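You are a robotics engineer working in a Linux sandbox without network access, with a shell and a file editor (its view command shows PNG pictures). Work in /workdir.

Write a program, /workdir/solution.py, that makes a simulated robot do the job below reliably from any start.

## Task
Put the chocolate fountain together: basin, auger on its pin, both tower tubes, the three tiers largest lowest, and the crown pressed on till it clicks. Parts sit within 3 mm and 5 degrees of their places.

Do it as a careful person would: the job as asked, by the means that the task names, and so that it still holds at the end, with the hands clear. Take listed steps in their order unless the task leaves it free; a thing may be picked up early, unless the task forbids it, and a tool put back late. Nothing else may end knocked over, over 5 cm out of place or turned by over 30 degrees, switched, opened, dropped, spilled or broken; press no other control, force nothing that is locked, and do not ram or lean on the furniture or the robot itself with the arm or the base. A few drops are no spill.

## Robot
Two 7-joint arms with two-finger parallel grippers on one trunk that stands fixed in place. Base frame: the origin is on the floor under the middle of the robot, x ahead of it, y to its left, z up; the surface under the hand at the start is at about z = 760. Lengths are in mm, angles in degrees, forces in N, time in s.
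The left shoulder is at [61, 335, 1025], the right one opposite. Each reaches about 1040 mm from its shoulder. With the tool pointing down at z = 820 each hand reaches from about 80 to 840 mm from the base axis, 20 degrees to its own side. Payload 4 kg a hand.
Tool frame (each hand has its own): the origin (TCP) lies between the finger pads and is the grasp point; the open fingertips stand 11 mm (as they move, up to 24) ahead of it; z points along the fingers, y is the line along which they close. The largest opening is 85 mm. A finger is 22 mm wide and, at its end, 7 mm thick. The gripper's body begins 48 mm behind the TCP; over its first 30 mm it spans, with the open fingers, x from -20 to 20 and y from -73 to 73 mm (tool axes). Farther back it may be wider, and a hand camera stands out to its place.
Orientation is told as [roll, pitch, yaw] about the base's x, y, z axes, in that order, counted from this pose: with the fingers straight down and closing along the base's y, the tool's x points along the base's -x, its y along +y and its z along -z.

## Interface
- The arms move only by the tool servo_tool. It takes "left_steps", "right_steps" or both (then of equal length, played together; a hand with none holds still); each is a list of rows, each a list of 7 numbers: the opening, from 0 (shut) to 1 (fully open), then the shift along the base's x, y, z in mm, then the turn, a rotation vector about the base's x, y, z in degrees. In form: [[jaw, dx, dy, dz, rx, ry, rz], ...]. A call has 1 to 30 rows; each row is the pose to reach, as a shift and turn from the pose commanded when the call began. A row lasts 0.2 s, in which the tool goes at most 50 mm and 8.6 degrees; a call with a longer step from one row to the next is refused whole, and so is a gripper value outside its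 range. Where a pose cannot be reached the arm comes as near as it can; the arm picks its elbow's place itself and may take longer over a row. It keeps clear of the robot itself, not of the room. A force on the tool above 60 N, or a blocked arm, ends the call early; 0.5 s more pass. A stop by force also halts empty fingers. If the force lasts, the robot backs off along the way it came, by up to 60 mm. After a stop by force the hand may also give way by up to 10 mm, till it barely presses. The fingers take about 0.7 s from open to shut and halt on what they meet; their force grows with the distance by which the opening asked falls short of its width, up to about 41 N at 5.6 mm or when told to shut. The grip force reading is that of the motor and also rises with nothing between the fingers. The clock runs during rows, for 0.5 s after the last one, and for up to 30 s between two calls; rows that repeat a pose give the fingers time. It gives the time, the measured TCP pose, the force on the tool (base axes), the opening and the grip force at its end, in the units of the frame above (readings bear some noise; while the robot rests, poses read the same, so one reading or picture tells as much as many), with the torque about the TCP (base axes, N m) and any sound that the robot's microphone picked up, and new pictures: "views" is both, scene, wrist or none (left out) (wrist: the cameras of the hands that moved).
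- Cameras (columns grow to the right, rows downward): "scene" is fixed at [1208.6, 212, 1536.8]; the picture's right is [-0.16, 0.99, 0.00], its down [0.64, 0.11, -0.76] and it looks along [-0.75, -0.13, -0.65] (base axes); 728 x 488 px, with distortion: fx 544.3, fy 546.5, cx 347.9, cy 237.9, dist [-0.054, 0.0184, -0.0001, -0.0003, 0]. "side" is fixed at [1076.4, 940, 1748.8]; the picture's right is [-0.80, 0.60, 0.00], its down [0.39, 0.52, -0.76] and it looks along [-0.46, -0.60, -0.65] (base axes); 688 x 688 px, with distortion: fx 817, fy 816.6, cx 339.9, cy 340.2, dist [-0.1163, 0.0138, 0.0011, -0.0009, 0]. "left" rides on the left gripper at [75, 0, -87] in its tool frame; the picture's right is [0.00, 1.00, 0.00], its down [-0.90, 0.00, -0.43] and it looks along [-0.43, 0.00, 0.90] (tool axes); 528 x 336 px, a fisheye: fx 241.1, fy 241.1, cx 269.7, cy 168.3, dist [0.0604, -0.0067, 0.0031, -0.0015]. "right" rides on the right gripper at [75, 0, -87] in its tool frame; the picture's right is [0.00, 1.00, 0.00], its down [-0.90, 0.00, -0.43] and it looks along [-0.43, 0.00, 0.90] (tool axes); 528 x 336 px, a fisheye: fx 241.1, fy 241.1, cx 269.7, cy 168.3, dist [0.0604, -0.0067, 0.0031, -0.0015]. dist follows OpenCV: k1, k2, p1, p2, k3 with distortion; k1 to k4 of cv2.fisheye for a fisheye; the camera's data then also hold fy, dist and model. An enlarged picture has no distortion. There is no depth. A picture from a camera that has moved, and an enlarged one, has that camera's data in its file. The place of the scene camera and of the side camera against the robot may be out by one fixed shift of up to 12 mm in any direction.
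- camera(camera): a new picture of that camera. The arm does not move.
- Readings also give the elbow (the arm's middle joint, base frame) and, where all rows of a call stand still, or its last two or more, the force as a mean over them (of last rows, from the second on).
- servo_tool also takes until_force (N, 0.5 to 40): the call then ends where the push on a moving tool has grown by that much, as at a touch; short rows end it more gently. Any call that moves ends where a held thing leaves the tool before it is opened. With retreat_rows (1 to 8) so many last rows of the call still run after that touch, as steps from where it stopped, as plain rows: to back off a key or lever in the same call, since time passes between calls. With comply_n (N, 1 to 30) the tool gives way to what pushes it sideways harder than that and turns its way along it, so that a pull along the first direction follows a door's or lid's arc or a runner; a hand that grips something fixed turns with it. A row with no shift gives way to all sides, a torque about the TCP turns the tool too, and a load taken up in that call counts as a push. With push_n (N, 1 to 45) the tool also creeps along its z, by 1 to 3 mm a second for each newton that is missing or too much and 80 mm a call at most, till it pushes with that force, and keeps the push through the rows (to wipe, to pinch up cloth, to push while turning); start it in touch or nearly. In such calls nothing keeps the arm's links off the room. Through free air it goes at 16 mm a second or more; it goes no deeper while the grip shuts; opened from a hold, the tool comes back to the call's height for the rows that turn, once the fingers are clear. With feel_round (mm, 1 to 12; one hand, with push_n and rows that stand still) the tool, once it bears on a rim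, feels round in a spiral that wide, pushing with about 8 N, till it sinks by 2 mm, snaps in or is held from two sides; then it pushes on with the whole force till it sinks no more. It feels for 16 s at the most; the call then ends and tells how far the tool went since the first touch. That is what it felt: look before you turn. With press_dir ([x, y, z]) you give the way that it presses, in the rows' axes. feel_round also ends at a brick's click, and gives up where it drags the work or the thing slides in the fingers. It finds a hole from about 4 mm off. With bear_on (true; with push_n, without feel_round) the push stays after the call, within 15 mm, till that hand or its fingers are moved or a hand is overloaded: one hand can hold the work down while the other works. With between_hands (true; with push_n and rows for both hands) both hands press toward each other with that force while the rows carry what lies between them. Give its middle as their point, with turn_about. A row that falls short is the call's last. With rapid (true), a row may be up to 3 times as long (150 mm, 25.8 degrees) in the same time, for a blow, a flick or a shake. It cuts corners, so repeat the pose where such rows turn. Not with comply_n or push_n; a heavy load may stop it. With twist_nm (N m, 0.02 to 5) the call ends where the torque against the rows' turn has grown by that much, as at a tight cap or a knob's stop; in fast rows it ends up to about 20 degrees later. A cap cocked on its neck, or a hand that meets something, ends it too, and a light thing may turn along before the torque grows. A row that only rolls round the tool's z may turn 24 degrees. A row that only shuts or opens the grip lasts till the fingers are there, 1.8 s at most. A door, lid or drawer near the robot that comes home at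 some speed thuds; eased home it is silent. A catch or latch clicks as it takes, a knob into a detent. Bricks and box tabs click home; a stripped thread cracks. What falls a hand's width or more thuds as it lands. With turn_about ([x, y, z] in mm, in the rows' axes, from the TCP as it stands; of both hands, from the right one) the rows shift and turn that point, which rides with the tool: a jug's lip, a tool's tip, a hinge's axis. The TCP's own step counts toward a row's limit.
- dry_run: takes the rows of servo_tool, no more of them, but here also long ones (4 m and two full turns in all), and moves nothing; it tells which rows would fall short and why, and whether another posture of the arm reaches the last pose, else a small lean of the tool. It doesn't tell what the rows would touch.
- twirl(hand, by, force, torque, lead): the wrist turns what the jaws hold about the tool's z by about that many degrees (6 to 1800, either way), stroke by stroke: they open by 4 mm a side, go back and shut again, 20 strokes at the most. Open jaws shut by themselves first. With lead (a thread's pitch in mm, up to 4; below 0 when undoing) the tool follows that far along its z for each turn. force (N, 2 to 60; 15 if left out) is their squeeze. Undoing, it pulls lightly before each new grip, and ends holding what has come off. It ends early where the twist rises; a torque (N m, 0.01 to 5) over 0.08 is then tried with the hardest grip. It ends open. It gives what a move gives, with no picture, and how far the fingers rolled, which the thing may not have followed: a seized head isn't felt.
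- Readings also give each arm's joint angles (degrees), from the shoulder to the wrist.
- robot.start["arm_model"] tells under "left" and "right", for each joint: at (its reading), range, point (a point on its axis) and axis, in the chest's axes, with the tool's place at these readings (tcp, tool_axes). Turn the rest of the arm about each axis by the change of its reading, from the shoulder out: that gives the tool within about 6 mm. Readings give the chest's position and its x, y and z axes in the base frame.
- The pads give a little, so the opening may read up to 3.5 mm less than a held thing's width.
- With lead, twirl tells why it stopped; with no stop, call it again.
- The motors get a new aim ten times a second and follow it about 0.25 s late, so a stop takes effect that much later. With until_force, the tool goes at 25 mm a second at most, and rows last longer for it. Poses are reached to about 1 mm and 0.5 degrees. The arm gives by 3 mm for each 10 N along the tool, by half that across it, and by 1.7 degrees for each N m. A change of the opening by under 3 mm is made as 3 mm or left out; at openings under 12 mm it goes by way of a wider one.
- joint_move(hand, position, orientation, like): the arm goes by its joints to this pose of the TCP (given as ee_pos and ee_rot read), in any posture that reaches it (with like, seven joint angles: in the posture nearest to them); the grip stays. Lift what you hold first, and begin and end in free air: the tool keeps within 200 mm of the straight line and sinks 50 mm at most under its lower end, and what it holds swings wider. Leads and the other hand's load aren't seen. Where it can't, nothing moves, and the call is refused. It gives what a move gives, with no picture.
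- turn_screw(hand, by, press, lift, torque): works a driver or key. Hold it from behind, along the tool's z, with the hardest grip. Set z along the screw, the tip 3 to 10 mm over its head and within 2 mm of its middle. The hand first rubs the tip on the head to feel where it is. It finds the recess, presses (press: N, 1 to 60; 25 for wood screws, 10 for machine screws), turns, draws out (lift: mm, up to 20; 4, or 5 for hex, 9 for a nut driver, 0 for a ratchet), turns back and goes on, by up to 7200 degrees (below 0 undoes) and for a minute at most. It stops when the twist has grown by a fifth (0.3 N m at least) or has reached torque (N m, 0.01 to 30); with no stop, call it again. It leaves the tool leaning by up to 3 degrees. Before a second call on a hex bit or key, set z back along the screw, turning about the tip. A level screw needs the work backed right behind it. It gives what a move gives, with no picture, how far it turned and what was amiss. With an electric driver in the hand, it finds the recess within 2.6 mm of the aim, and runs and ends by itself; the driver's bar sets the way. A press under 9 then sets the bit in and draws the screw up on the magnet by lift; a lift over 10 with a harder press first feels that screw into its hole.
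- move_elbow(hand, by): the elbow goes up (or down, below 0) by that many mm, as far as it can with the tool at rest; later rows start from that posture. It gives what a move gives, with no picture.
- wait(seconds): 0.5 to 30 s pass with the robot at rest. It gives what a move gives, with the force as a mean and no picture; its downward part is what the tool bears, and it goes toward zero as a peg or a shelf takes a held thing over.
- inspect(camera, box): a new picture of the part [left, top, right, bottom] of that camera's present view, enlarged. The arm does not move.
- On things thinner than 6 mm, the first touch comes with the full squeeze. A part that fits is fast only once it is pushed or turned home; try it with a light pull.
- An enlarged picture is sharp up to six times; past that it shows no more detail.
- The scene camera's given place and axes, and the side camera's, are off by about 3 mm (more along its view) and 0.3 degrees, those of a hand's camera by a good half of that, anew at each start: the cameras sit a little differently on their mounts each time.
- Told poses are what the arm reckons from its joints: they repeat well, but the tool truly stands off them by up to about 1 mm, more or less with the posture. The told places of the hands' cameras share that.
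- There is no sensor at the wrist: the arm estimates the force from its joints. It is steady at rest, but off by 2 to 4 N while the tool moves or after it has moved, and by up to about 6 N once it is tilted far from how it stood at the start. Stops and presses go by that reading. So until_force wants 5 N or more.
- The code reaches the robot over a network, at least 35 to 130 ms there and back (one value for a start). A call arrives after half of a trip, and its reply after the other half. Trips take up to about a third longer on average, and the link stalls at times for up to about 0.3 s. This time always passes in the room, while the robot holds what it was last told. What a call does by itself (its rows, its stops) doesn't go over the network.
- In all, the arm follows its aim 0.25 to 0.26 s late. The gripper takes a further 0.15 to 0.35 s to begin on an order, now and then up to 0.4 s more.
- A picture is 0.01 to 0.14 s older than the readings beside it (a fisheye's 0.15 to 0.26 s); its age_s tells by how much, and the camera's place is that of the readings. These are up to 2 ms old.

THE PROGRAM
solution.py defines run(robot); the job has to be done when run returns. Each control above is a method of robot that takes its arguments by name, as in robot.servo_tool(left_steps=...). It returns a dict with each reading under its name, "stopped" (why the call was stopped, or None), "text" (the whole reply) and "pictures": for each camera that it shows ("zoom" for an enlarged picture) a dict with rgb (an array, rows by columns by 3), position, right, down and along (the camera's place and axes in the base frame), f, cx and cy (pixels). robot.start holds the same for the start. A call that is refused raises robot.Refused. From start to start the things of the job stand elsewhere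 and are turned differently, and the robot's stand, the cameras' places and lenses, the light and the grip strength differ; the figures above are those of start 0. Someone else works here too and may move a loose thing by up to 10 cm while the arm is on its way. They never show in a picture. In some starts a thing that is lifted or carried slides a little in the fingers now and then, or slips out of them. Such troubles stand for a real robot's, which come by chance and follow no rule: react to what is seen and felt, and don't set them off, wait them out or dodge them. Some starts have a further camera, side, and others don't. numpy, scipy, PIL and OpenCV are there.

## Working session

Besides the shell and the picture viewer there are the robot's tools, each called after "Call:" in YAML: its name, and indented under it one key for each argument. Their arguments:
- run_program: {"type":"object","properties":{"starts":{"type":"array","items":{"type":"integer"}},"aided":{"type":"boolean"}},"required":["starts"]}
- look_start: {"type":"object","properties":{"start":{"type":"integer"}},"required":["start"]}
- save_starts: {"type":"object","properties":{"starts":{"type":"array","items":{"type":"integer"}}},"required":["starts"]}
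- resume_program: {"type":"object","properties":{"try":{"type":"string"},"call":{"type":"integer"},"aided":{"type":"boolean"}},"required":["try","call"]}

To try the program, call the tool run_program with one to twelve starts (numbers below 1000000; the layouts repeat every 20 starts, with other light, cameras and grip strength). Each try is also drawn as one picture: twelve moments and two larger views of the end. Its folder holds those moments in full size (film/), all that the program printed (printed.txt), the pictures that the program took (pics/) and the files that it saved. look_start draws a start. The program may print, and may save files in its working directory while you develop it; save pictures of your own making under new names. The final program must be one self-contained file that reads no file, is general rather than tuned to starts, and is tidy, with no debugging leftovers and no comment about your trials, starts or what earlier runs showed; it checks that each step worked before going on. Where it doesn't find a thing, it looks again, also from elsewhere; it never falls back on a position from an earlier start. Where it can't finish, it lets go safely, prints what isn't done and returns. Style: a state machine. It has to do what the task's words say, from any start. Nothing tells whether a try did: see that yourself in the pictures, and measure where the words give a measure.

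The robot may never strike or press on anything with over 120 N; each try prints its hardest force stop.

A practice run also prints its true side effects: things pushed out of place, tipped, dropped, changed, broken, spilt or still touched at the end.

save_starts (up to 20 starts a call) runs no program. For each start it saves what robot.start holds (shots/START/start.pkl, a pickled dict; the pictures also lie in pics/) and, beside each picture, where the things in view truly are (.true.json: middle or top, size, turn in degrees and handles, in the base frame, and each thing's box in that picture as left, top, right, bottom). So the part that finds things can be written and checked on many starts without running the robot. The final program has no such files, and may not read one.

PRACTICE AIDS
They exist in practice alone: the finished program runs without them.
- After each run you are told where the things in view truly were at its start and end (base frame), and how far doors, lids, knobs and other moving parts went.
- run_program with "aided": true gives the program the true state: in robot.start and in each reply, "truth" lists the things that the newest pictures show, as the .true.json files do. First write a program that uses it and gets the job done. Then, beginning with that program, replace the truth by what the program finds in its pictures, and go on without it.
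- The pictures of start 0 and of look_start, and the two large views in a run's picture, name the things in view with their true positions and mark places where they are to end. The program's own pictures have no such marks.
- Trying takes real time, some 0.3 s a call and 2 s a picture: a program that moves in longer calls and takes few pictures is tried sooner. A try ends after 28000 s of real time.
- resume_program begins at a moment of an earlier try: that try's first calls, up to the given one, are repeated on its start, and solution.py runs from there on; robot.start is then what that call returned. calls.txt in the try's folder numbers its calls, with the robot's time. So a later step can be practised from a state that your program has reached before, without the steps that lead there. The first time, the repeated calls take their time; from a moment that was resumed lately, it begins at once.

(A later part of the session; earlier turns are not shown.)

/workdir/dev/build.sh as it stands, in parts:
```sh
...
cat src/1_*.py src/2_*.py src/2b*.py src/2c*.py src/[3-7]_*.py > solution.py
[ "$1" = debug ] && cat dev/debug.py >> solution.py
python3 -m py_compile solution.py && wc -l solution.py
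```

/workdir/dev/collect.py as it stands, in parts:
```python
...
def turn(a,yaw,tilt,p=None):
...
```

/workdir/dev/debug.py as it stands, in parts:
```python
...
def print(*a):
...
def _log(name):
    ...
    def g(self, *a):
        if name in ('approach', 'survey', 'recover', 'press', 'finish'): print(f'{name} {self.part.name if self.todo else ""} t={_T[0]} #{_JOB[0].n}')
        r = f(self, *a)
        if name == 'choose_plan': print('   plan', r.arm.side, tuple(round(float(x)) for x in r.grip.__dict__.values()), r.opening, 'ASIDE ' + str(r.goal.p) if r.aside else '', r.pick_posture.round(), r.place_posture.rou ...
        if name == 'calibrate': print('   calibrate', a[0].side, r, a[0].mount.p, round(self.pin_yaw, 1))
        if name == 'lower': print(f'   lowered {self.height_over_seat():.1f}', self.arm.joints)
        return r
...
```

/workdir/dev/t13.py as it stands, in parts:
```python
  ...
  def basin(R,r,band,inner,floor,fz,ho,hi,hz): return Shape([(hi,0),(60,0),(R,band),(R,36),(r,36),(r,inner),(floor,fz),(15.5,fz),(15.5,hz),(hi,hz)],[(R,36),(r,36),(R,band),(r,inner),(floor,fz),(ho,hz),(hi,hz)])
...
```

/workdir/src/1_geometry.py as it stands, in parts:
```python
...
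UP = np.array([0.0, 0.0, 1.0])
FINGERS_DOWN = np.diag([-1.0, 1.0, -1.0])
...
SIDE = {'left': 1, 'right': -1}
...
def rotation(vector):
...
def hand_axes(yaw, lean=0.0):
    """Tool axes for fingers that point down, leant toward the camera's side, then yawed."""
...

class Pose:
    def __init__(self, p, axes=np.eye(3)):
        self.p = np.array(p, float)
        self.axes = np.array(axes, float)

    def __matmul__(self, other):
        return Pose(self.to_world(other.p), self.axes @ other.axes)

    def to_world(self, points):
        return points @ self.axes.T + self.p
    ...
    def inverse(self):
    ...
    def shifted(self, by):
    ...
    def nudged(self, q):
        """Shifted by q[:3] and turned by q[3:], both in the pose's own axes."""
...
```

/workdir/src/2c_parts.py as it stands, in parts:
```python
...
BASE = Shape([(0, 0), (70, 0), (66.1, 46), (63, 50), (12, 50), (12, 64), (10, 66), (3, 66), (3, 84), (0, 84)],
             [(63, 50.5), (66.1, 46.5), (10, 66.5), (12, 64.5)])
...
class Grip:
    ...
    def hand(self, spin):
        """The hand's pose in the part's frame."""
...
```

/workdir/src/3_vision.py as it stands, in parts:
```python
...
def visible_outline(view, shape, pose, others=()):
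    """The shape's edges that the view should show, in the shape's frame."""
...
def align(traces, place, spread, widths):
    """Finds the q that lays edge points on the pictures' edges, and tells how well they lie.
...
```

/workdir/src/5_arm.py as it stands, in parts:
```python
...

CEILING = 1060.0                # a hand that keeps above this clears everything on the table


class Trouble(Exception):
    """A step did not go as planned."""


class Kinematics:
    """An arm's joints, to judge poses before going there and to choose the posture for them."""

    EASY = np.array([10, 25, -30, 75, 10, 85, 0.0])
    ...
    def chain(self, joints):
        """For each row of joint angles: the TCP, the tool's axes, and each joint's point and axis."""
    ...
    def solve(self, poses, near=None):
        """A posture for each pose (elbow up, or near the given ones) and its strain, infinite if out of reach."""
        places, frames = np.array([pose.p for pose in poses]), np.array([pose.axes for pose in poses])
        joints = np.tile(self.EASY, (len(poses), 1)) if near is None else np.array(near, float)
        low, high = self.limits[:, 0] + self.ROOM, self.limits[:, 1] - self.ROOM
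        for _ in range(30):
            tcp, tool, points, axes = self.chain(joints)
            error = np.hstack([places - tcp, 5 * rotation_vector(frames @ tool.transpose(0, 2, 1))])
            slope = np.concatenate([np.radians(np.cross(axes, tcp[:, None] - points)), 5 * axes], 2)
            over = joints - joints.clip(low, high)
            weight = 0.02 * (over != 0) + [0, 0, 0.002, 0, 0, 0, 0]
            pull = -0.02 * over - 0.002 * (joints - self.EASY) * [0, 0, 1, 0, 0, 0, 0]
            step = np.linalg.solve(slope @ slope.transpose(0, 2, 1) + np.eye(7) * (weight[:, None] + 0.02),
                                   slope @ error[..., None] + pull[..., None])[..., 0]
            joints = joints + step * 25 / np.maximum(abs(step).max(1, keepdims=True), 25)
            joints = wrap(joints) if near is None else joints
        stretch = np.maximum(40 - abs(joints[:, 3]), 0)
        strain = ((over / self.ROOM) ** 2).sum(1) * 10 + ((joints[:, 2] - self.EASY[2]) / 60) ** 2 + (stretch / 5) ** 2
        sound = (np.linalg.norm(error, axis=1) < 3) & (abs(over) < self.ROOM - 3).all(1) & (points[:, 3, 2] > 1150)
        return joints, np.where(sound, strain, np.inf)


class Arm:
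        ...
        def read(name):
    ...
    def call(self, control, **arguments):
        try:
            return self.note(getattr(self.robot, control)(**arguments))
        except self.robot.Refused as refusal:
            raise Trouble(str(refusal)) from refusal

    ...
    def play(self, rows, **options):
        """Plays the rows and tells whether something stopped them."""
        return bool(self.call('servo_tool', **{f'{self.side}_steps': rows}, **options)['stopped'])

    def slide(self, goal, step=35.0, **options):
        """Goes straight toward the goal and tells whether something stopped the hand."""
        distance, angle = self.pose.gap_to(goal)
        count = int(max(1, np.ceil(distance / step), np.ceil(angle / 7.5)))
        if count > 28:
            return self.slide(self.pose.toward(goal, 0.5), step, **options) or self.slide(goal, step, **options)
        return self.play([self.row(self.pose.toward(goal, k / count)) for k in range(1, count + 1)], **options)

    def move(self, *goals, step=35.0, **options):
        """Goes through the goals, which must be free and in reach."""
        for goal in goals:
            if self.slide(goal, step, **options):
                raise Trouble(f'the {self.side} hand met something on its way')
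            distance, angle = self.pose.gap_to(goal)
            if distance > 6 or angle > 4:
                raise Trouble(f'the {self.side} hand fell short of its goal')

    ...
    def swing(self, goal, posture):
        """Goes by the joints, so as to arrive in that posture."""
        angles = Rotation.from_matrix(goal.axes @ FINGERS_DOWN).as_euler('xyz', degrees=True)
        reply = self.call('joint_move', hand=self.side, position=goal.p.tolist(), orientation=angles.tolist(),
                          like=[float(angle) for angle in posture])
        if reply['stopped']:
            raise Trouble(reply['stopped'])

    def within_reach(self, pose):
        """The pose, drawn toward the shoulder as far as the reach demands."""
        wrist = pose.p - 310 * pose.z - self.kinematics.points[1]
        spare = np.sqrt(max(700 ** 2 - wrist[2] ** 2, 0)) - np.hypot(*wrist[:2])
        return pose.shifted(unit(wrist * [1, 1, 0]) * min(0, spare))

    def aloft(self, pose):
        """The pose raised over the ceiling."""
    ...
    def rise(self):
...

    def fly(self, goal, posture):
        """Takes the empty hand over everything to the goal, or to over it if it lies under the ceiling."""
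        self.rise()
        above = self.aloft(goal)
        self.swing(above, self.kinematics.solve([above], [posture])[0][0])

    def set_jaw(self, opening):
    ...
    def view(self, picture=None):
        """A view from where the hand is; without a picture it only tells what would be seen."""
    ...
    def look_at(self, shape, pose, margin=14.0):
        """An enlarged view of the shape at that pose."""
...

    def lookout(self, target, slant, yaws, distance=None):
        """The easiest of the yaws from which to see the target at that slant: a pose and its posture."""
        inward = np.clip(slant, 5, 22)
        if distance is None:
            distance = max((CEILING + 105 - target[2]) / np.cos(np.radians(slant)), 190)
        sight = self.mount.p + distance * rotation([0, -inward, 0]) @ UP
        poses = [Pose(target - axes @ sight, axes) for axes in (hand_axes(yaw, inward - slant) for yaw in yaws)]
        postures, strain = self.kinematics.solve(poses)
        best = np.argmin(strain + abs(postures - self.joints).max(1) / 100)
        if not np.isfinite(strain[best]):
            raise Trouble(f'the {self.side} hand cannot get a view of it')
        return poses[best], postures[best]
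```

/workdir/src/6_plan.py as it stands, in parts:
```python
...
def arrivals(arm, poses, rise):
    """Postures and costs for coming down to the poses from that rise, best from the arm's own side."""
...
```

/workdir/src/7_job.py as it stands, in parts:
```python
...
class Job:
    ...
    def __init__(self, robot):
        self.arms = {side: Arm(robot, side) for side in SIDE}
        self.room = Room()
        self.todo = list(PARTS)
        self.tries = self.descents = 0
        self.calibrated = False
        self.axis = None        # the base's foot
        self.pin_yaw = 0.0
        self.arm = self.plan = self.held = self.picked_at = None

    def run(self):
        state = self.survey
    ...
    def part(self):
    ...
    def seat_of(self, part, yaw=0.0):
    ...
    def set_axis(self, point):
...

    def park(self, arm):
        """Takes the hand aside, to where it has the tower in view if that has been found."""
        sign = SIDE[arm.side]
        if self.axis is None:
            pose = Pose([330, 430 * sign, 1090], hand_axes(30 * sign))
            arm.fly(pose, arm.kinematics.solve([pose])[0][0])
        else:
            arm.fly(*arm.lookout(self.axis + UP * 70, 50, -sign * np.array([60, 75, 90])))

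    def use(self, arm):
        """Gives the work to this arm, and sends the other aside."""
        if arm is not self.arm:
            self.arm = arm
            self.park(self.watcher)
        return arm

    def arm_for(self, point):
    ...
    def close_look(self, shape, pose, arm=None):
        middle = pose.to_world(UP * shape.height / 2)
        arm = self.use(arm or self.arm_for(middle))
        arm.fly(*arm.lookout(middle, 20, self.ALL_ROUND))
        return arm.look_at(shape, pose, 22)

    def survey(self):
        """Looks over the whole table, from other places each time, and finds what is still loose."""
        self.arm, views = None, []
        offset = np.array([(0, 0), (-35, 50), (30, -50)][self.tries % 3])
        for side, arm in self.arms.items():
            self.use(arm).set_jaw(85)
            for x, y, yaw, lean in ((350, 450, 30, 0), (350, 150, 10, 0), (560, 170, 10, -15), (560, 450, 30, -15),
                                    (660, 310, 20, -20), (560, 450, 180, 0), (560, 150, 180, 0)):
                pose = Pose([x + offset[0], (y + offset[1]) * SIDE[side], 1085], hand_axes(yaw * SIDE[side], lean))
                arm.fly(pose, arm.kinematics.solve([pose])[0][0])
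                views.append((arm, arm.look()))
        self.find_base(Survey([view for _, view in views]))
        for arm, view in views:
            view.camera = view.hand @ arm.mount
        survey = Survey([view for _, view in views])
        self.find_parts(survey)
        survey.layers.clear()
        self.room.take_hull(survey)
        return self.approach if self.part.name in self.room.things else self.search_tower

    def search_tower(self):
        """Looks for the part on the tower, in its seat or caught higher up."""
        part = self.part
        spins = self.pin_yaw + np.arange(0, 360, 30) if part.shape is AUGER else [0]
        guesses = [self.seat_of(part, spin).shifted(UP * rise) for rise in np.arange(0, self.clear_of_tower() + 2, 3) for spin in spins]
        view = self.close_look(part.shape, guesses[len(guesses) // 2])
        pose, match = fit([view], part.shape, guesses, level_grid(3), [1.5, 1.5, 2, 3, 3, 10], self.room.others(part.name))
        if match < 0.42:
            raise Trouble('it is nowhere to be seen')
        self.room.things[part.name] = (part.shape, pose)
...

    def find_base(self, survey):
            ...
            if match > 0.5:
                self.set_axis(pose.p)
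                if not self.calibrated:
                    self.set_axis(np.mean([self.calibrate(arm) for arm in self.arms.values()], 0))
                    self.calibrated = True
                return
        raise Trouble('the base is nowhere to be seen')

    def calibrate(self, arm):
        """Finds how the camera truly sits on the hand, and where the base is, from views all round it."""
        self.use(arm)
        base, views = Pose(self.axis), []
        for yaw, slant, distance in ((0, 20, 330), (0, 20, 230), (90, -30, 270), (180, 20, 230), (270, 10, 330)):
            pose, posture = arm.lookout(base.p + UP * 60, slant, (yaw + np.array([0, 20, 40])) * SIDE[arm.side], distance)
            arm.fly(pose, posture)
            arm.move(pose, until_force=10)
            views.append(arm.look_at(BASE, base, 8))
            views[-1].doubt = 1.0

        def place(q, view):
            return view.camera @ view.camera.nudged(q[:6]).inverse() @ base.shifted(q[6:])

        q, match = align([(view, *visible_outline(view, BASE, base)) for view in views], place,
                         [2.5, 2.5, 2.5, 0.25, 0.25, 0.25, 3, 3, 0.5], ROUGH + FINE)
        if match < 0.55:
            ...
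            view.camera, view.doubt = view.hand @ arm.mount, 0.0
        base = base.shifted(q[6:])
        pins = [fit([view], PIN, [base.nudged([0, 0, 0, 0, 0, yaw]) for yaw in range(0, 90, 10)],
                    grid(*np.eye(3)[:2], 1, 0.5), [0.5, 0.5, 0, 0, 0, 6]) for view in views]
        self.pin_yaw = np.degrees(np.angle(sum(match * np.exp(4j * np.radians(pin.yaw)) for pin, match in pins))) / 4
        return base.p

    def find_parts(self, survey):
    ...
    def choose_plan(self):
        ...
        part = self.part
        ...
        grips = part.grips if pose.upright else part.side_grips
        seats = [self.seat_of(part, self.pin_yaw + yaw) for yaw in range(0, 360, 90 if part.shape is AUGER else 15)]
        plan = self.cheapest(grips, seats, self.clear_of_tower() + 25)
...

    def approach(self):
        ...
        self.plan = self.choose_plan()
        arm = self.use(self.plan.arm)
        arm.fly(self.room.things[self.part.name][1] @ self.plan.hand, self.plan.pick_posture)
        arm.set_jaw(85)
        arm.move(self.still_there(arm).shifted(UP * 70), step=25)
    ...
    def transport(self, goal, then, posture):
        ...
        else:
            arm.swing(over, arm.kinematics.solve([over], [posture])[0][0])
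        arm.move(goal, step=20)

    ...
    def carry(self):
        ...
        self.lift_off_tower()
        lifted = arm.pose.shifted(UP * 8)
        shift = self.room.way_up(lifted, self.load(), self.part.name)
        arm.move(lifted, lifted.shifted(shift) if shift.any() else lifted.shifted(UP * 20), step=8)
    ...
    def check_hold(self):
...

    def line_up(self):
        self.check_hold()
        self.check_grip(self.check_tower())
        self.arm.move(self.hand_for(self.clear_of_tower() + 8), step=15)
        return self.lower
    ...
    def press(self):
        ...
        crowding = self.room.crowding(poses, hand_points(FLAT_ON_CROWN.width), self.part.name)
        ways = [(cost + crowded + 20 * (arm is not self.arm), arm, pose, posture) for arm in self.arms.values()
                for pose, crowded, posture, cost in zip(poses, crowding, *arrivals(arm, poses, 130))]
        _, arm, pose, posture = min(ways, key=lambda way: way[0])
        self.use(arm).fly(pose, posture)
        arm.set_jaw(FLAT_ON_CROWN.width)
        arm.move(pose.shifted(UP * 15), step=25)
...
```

```bash
cd /workdir; cp -r src dev/src_018; python3 - <<'E'
import re
def sub(path, old, new, n=1):
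    s = open(path).read()
    assert s.count(old) == n, (path, old, s.count(old))
    open(path, 'w').write(s.replace(old, new))

A = 'src/5_arm.py'
sub(A, '''class Trouble(Exception):
    """A step did not go as planned."""
''', '''class Trouble(Exception):
    """A step did not go as planned."""


class NoWay(Trouble):
    """The robot refused a call, and nothing has moved."""
''')
sub(A, '''            raise Trouble(str(refusal)) from refusal''', '''            raise NoWay(str(refusal)) from refusal''')
sub(A, '''        stretch = np.maximum(40 - abs(joints[:, 3]), 0)
        strain = ((over / self.ROOM) ** 2).sum(1) * 10 + ((joints[:, 2] - self.EASY[2]) / 60) ** 2 + (stretch / 5) ** 2
''', '''        straightened = np.maximum([40, 15] - abs(joints[:, [3, 5]]), 0)
        strain = 10 * ((over / self.ROOM) ** 2).sum(1) + ((straightened / 5) ** 2).sum(1) + ((joints[:, 2] - self.EASY[2]) / 60) ** 2
''')
sub(A, '''        """Plays the rows and tells whether something stopped them."""
        return bool(self.call('servo_tool', **{f'{self.side}_steps': rows}, **options)['stopped'])
''', '''        """Plays the rows and tells what stopped them, if anything did."""
        return self.call('servo_tool', **{f'{self.side}_steps': rows}, **options)['stopped']
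''')
sub(A, '''"""Goes straight toward the goal and tells whether something stopped the hand."""''', '''"""Goes straight toward the goal and tells what stopped the hand, if anything did."""''')
sub(A, '''            if self.slide(goal, step, **options):
                raise Trouble(f'the {self.side} hand met something on its way')
''', '''            stopped = self.slide(goal, step, **options)
            if stopped:
                raise Trouble(stopped)
''')
sub(A, '''        """Goes by the joints, so as to arrive in that posture."""
        angles = Rotation.from_matrix(goal.axes @ FINGERS_DOWN).as_euler('xyz', degrees=True)
''', '''        """Goes by the joints, so as to arrive in a posture near that one."""
        angles = Rotation.from_matrix(goal.axes @ FINGERS_DOWN).as_euler('xyz', degrees=True)
        posture = self.kinematics.solve([goal], [posture])[0][0]
''')
sub(A, '''    def fly(self, goal, posture):
        """Takes the empty hand over everything to the goal, or to over it if it lies under the ceiling."""
        self.rise()
        above = self.aloft(goal)
        self.swing(above, self.kinematics.solve([above], [posture])[0][0])
''', '''    def fly(self, goal, posture=None, halvings=2):
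        """Takes the empty hand over everything to the goal, or to over it if it lies under the ceiling."""
        posture = self.kinematics.solve([goal])[0][0] if posture is None else posture
        self.rise()
        try:
            self.swing(self.aloft(goal), posture)
        except NoWay:
            if not halvings:
                raise
            middle = (self.joints + posture) / 2
            tcp, tool, _, _ = self.kinematics.chain(middle[None])
            self.fly(Pose(tcp[0], tool[0]), middle, halvings - 1)
            self.fly(goal, posture, halvings - 1)
''')
sub(A, '''    def lookout(self, target, slant, yaws, distance=None):
        """The easiest of the yaws from which to see the target at that slant: a pose and its posture."""
        inward = np.clip(slant, 5, 22)
        if distance is None:
            distance = max((CEILING + 105 - target[2]) / np.cos(np.radians(slant)), 190)
        sight = self.mount.p + distance * rotation([0, -inward, 0]) @ UP
        poses = [Pose(target - axes @ sight, axes) for axes in (hand_axes(yaw, inward - slant) for yaw in yaws)]
        postures, strain = self.kinematics.solve(poses)
        best = np.argmin(strain + abs(postures - self.joints).max(1) / 100)
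        if not np.isfinite(strain[best]):
            raise Trouble(f'the {self.side} hand cannot get a view of it')
        return poses[best], postures[best]
''', '''    def lookout(self, target, slants, yaws, distance=None):
        """The easiest of the yaws from which to see the target at the first slant in reach: a pose and its posture."""
        for slant in slants:
            inward = np.clip(slant, 5, 22)
            away = distance or max((CEILING + 105 - target[2]) / np.cos(np.radians(slant)), 190)
            sight = self.mount.p + away * rotation([0, -inward, 0]) @ UP
            poses = [Pose(target - axes @ sight, axes) for axes in (hand_axes(yaw, inward - slant) for yaw in yaws)]
            postures, strain = self.kinematics.solve(poses)
            best = np.argmin(strain + abs(postures - self.joints).max(1) / 100)
            if np.isfinite(strain[best]):
                return poses[best], postures[best]
        raise Trouble(f'the {self.side} hand cannot get a view of it')
''')

J = 'src/7_job.py'
sub(J, '''        self.calibrated = False
        self.axis = None        # the base's foot
        self.pin_yaw = 0.0
        self.arm = self.plan = self.held = self.picked_at = None
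''', '''        self.axis = None        # the base's foot
        self.pin = None         # its pose, turned as its square pin is, when that was last measured
        self.arm = self.plan = self.held = self.picked_at = None
        self.watching = False   # whether the other hand has the tower in view
''')
sub(J, '''    def park(self, arm):
        """Takes the hand aside, to where it has the tower in view if that has been found."""
        sign = SIDE[arm.side]
        if self.axis is None:
            pose = Pose([330, 430 * sign, 1090], hand_axes(30 * sign))
            arm.fly(pose, arm.kinematics.solve([pose])[0][0])
        else:
            arm.fly(*arm.lookout(self.axis + UP * 70, 50, -sign * np.array([60, 75, 90])))

    def use(self, arm):
        """Gives the work to this arm, and sends the other aside."""
        if arm is not self.arm:
            self.arm = arm
            self.park(self.watcher)
        return arm
''', '''    def park(self, arm, watching=False):
        """Takes the hand out of the way, or only so far aside that it has the tower in view."""
        sign = SIDE[arm.side]
        if watching:
            arm.fly(*arm.lookout(self.axis + UP * 70, (50, 42), -sign * np.array([60, 75, 90])))
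        else:
            arm.fly(Pose([280, 560 * sign, 1100], hand_axes(30 * sign)))

    def use(self, arm, *poses):
        """Gives the work at these poses to this arm. The other watches the tower unless it would be in the way there."""
        points = [pose.p - back * pose.z for pose in poses for back in (0, WRIST)]
        watching = self.axis is not None and all(SIDE[arm.side] * (self.axis - point)[1] < 140 for point in points)
        if arm is not self.arm or watching != self.watching:
            self.arm, self.watching = arm, None
            self.park(self.watcher, watching)
            self.watching = watching
        return arm
''')
sub(J, '''        arm = self.use(arm or self.arm_for(middle))
        arm.fly(*arm.lookout(middle, 20, self.ALL_ROUND))
''', '''        arm = arm or self.arm_for(middle)
        lookout, posture = arm.lookout(middle, (20, 35, 50), self.ALL_ROUND)
        self.use(arm, lookout).fly(lookout, posture)
''')
sub(J, '''                pose = Pose([x + offset[0], (y + offset[1]) * SIDE[side], 1085], hand_axes(yaw * SIDE[side], lean))
                arm.fly(pose, arm.kinematics.solve([pose])[0][0])
''', '''                arm.fly(Pose([x + offset[0], (y + offset[1]) * SIDE[side], 1085], hand_axes(yaw * SIDE[side], lean)))
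''')
sub(J, "self.pin_yaw + np.arange(0, 360, 30)", "self.pin.yaw + np.arange(0, 360, 30)")
sub(J, "self.seat_of(part, self.pin_yaw + yaw)", "self.seat_of(part, self.pin.yaw + yaw)")
sub(J, '''                self.set_axis(pose.p)
                if not self.calibrated:
                    self.set_axis(np.mean([self.calibrate(arm) for arm in self.arms.values()], 0))
                    self.calibrated = True
                return
''', '''                self.set_axis(pose.p)
                if self.pin is None or (len(self.built) < 2 and np.linalg.norm(self.axis - self.pin.p) > 5):
                    pins = [self.calibrate(arm, shape, level) for arm in self.arms.values()]
                    self.set_axis(np.mean([pin.p for pin in pins], 0))
                    self.pin = Pose(self.axis, rotation([0, 0, square_mean([pin.yaw for pin in pins], 1)]))
                return
''')
sub(J, '''    def calibrate(self, arm):
        """Finds how the camera truly sits on the hand, and where the base is, from views all round it."""
        self.use(arm)
        base, views = Pose(self.axis), []
        for yaw, slant, distance in ((0, 20, 330), (0, 20, 230), (90, -30, 270), (180, 20, 230), (270, 10, 330)):
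            pose, posture = arm.lookout(base.p + UP * 60, slant, (yaw + np.array([0, 20, 40])) * SIDE[arm.side], distance)
            arm.fly(pose, posture)
            arm.move(pose, until_force=10)
            views.append(arm.look_at(BASE, base, 8))
            views[-1].doubt = 1.0

        def place(q, view):
            return view.camera @ view.camera.nudged(q[:6]).inverse() @ base.shifted(q[6:])

        q, match = align([(view, *visible_outline(view, BASE, base)) for view in views], place,
''', '''    def calibrate(self, arm, shape, level):
        """Finds how the camera truly sits on the hand, and the pose of the base, from views all round it or its basin."""
        self.use(arm)
        mark, views = Pose(self.axis + UP * level), []
        for yaw, slant, distance in ((0, 20, 330), (0, 20, 230), (90, -30, 270), (180, 20, 230), (270, 10, 330)):
            pose, posture = arm.lookout(self.axis + UP * 60, (slant, slant + 15), (yaw + np.array([0, 20, 40])) * SIDE[arm.side], distance)
            arm.fly(pose, posture)
            arm.move(pose, until_force=10)
            views.append(arm.look_at(shape, mark, 8))
            views[-1].doubt = 1.0

        def place(q, view):
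            return view.camera @ view.camera.nudged(q[:6]).inverse() @ mark.shifted(q[6:])

        q, match = align([(view, *visible_outline(view, shape, mark)) for view in views], place,
''')
sub(J, '''        base = base.shifted(q[6:])
''', '''        base = mark.shifted(q[6:] - UP * level)
''')
sub(J, '''        self.pin_yaw = np.degrees(np.angle(sum(match * np.exp(4j * np.radians(pin.yaw)) for pin, match in pins))) / 4
        return base.p
''', '''        return base.nudged([0, 0, 0, 0, 0, square_mean([pin.yaw for pin, _ in pins], [match for _, match in pins])])
''')
sub(J, '''        arm = self.use(self.plan.arm)
        arm.fly(self.room.things[self.part.name][1] @ self.plan.hand, self.plan.pick_posture)
''', '''        pick = self.room.things[self.part.name][1] @ self.plan.hand
        arm = self.use(self.plan.arm, pick, self.plan.goal @ self.plan.hand)
        arm.fly(pick, self.plan.pick_posture)
''')
sub(J, '''            arm.swing(over, arm.kinematics.solve([over], [posture])[0][0])
''', '''            arm.swing(over, posture)
''')
sub(J, '''        lifted = arm.pose.shifted(UP * 8)
''', '''        lifted = arm.pose.shifted(UP * (20 if (arm.pose @ self.held).upright else 8))
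''')
sub(J, '''    def line_up(self):
        self.check_hold()
''', '''    def line_up(self):
        self.use(self.arm)
        self.check_hold()
''')
sub(J, '''        ways = [(cost + crowded + 20 * (arm is not self.arm), arm, pose, posture) for arm in self.arms.values()
                for pose, crowded, posture, cost in zip(poses, crowding, *arrivals(arm, poses, 130))]
        _, arm, pose, posture = min(ways, key=lambda way: way[0])
        self.use(arm).fly(pose, posture)
''', '''        ways = [(cost + crowded + abs(posture - arm.joints).max() / 100 + 20 * (arm is not self.arm), arm, pose, posture)
                for arm in self.arms.values() for pose, crowded, posture, cost in zip(poses, crowding, *arrivals(arm, poses, 130))]
        _, arm, pose, posture = min(ways, key=lambda way: way[0])
        self.use(arm, pose).fly(pose, posture)
''')
sub(A, "wrist = pose.p - 310 * pose.z", "wrist = pose.p - WRIST * pose.z")
sub(A, '''CEILING = 1060.0                # a hand that keeps above this clears everything on the table
''', '''CEILING = 1060.0                # a hand that keeps above this clears everything on the table
WRIST = 310.0                   # how far the wrist's bend lies behind the TCP
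''')
sub('src/1_geometry.py', '''class Pose:
''', '''def square_mean(yaws, weights):
    """The mean yaw of a square, which looks the same after each quarter turn."""
    return float(np.degrees(np.angle(np.sum(weights * np.exp(4j * np.radians(yaws))))) / 4)


class Pose:
''')
sub('dev/debug.py', "print('   calibrate', a[0].side, r, a[0].mount.p, round(self.pin_yaw, 1))", "print('   calibrate', a[0].side, r.p, a[0].mount.p, round(r.yaw, 1))")
E
sh dev/build.sh debug; cat dev/t21.py; cat dev/t22.py | head -40; cat dev/press2.py
```

```text
1562 solution.py
from hullview import *
import json,time
def truth(s):
    T={}
    for f in glob.glob(f'/workdir/shots/{s}/pics/*.true.json'):
        d=json.load(open(f))
        for t in (d if isinstance(d,list) else d.get('things',d)): T[t['name']]=t
    return T
if not os.path.exists('hull43.npy'):
    D,S=load_survey(sorted(glob.glob('../runs/012_start43/survey*.pkl'))[0])
    R=Room(); R.things={k:(NAME[n],Pose(p,a)) for k,(n,p,a) in D['things'].items()}; R.take_hull(S); np.save('hull43.npy',R.distances<0)
H=np.load('hull43.npy')
NM={id(v):k for k,v in SH.items()}
class Rb: pass
def job(s):
    r=Rb(); r.start=pickle.load(open(f'/workdir/shots/{s}/start.pkl','rb')); J=Job(r); T=truth(s)
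    b=np.array(T['chocolate fountain base']['centre'][:2])
    solid=ndimage.shift(H,[*np.round((b-[455,20])/6),0],order=0)
    pts=np.moveaxis(np.indices(solid.shape),0,-1)*6+[*Survey.CORNER,TABLE+6]
    solid&=~((pts[...,0]<b[0]+115)&(pts[...,1]<b[1]-80))
    st=T.get('drying stand',dict(centre=[b[0]+65,b[1]-220,773],yaw=-90)); loc=Pose(st['centre'],rotation([0,0,st['yaw']])).to_local(pts)
    solid|=(abs(loc[...,0])<92)&(abs(loc[...,1])<30)&(pts[...,2]<790)
    J.set_axis(b)
    for p in PARTS:
        t=T[NM[id(p.shape)]]
        if t['tilt']>30: pose=lying(p.shape,t['yaw']+LY).shifted([*t['centre'][:2],0])
        else: pose=true_pose(t)
        J.room.things[p.name]=(p.shape,pose); solid&=p.shape.distance(pose.to_local(pts))>14
    J.room.distances=np.where(solid,.5-ndimage.distance_transform_edt(solid),ndimage.distance_transform_edt(~solid)-.5)*6
    return J
LY=0
def play(J,verbose=False):
    out=[]
    while J.todo:
        part=J.part
        try: p=J.choose_plan()
        except Trouble as e: out.append(f'{part.name[:4]} NONE'); p=None
        if p:
            out.append(f"{part.name[:4]} {p.arm.side[0]}{p.grip.lean:.0f} {p.cramped:.0f}/{p.cost:.0f}"+('ASIDE' if p.aside else ''))
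            pose=J.room.things[part.name][1]
            if pose.upright and pose.p[2]<766: J.room.cleared.append((pose.p,part.shape.radius))
            if p.aside: J.room.things[part.name]=(part.shape,p.goal); J.tries+=1; continue
        J.todo.pop(0); J.tries=0; J.set_axis(J.axis)
    return ' | '.join(out)
if __name__=='__main__':
    for s in map(int,sys.argv[1:]):
        t0=time.time(); print(s,play(job(s)),round(time.time()-t0),flush=True)
from t21 import *
import t21
rng=np.random.default_rng(int(sys.argv[1]))
for s in range(int(sys.argv[1])%2,20,2):
    J=job(s); out=[]
    while J.todo:
        part=J.part; shape,pose0=J.room.things[part.name]
        for rep in range(2):
            for _ in range(200):
                d=rotation([0,0,rng.uniform(0,360)])@[rng.uniform(50,100),0,0]
                pose=Pose([*(pose0.p+d)[:2],TABLE]) if pose0.upright else pose0.shifted(d)
                if shape.slender and rep: pose=lying(shape,rng.uniform(0,360)).shifted([*(pose0.p+d)[:2],0])
                if J.room.clearances(pose.to_world(shape.surface),part.name).min()>8 and pose.p[0]>J.axis[0]-150: break
            J.room.things[part.name]=(shape,pose)
            try: p=J.choose_plan()
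            except Trouble: p=None
            if not p or p.aside or p.cost>70 or p.arm is not J.arm_for(pose.p):
                print(s,part.name,'up' if pose.upright else f'lying {np.degrees(np.arctan2(pose.z[1],pose.z[0])):.0f}',(pose.to_world(UP*shape.height/2)-J.axis)[:2].round(),p and f"{p.arm.side[0]}{p.grip.lean:.0f} {p.cramped:.0f}/{p.cost:.0f}"+('ASIDE' if p.aside else ''),flush=True)
        if pose0.upright and pose0.p[2]<766: J.room.cleared.append((pose0.p,shape.radius))
        J.todo.pop(0); J.set_axis(J.axis)


import pickle
np.set_printoptions(precision=1, suppress=True, linewidth=200)
PRESS = Grip(39, CROWN.height + 11, 90, 0, 14)
def run(robot):
    class R:
        def __getattr__(s, n): return getattr(robot, n)
    r = R(); r.start = dict(pickle.load(open('/workdir/shots/7/start.pkl', 'rb')))
    r.start.update({k: v for k, v in robot.wait(seconds=0.5).items() if k != 'pictures'})
    arm = Arm(r, 'right'); ims = []
    def note(tag, pic=True):
        print(tag, arm.pose.p, rotation_vector(arm.pose.axes @ poses[k].axes.T), arm.force, arm.opening, arm.sounds)
        if pic and len(ims) < 6: ims.append(robot.inspect(camera='left', box=[228, 175, 308, 255])['pictures']['zoom']['rgb'][:, :, ::-1])
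    crown = Pose([455 + DX, 70 + DY, TABLE + 193])
    poses = [crown @ PRESS.hand(spin) for spin in range(0, 360, 15)]
    postures, cost = arm.kinematics.solve(poses)
    cost += arm.kinematics.solve([arm.aloft(p) for p in poses], postures)[1]
    cost += [max(0, 4 * p.z[1] * SIDE[arm.side]) ** 3 for p in poses]
    k = cost.argmin(); print(cost, k, postures[k], poses[k].z)
    arm.fly(poses[k], postures[k]); note('aloft', False)
    arm.set_jaw(PRESS.width)
    arm.move(poses[k].shifted(UP * 15), step=25); note('over')
    print(arm.slide(poses[k].shifted(-UP * 8), 4, until_force=8)); note('touch')
    for f in (15, 25, 35, 45):
        if 'snap' not in arm.sounds:
            o = arm.call('servo_tool', right_steps=[arm.row(arm.pose)] * 12, push_n=f, press_dir=[0, 0, -1]); note(f'push {f}')
            print([l for l in o['text'].split('\n') if not l.startswith(('left', 'right', 'chest', 'truth'))])
    o = arm.call('servo_tool', right_steps=[arm.row(arm.pose)] * 12, push_n=45, press_dir=[0, 0, -1]); note('push 45')
    arm.back_off(40); note('off')
    while len(ims) < 6: ims.append(ims[0] * 0)
    cv2.imwrite('m.png', np.vstack([np.hstack(ims[:3]), np.hstack(ims[3:6])]))
DX, DY = 1.5, -1.5
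```

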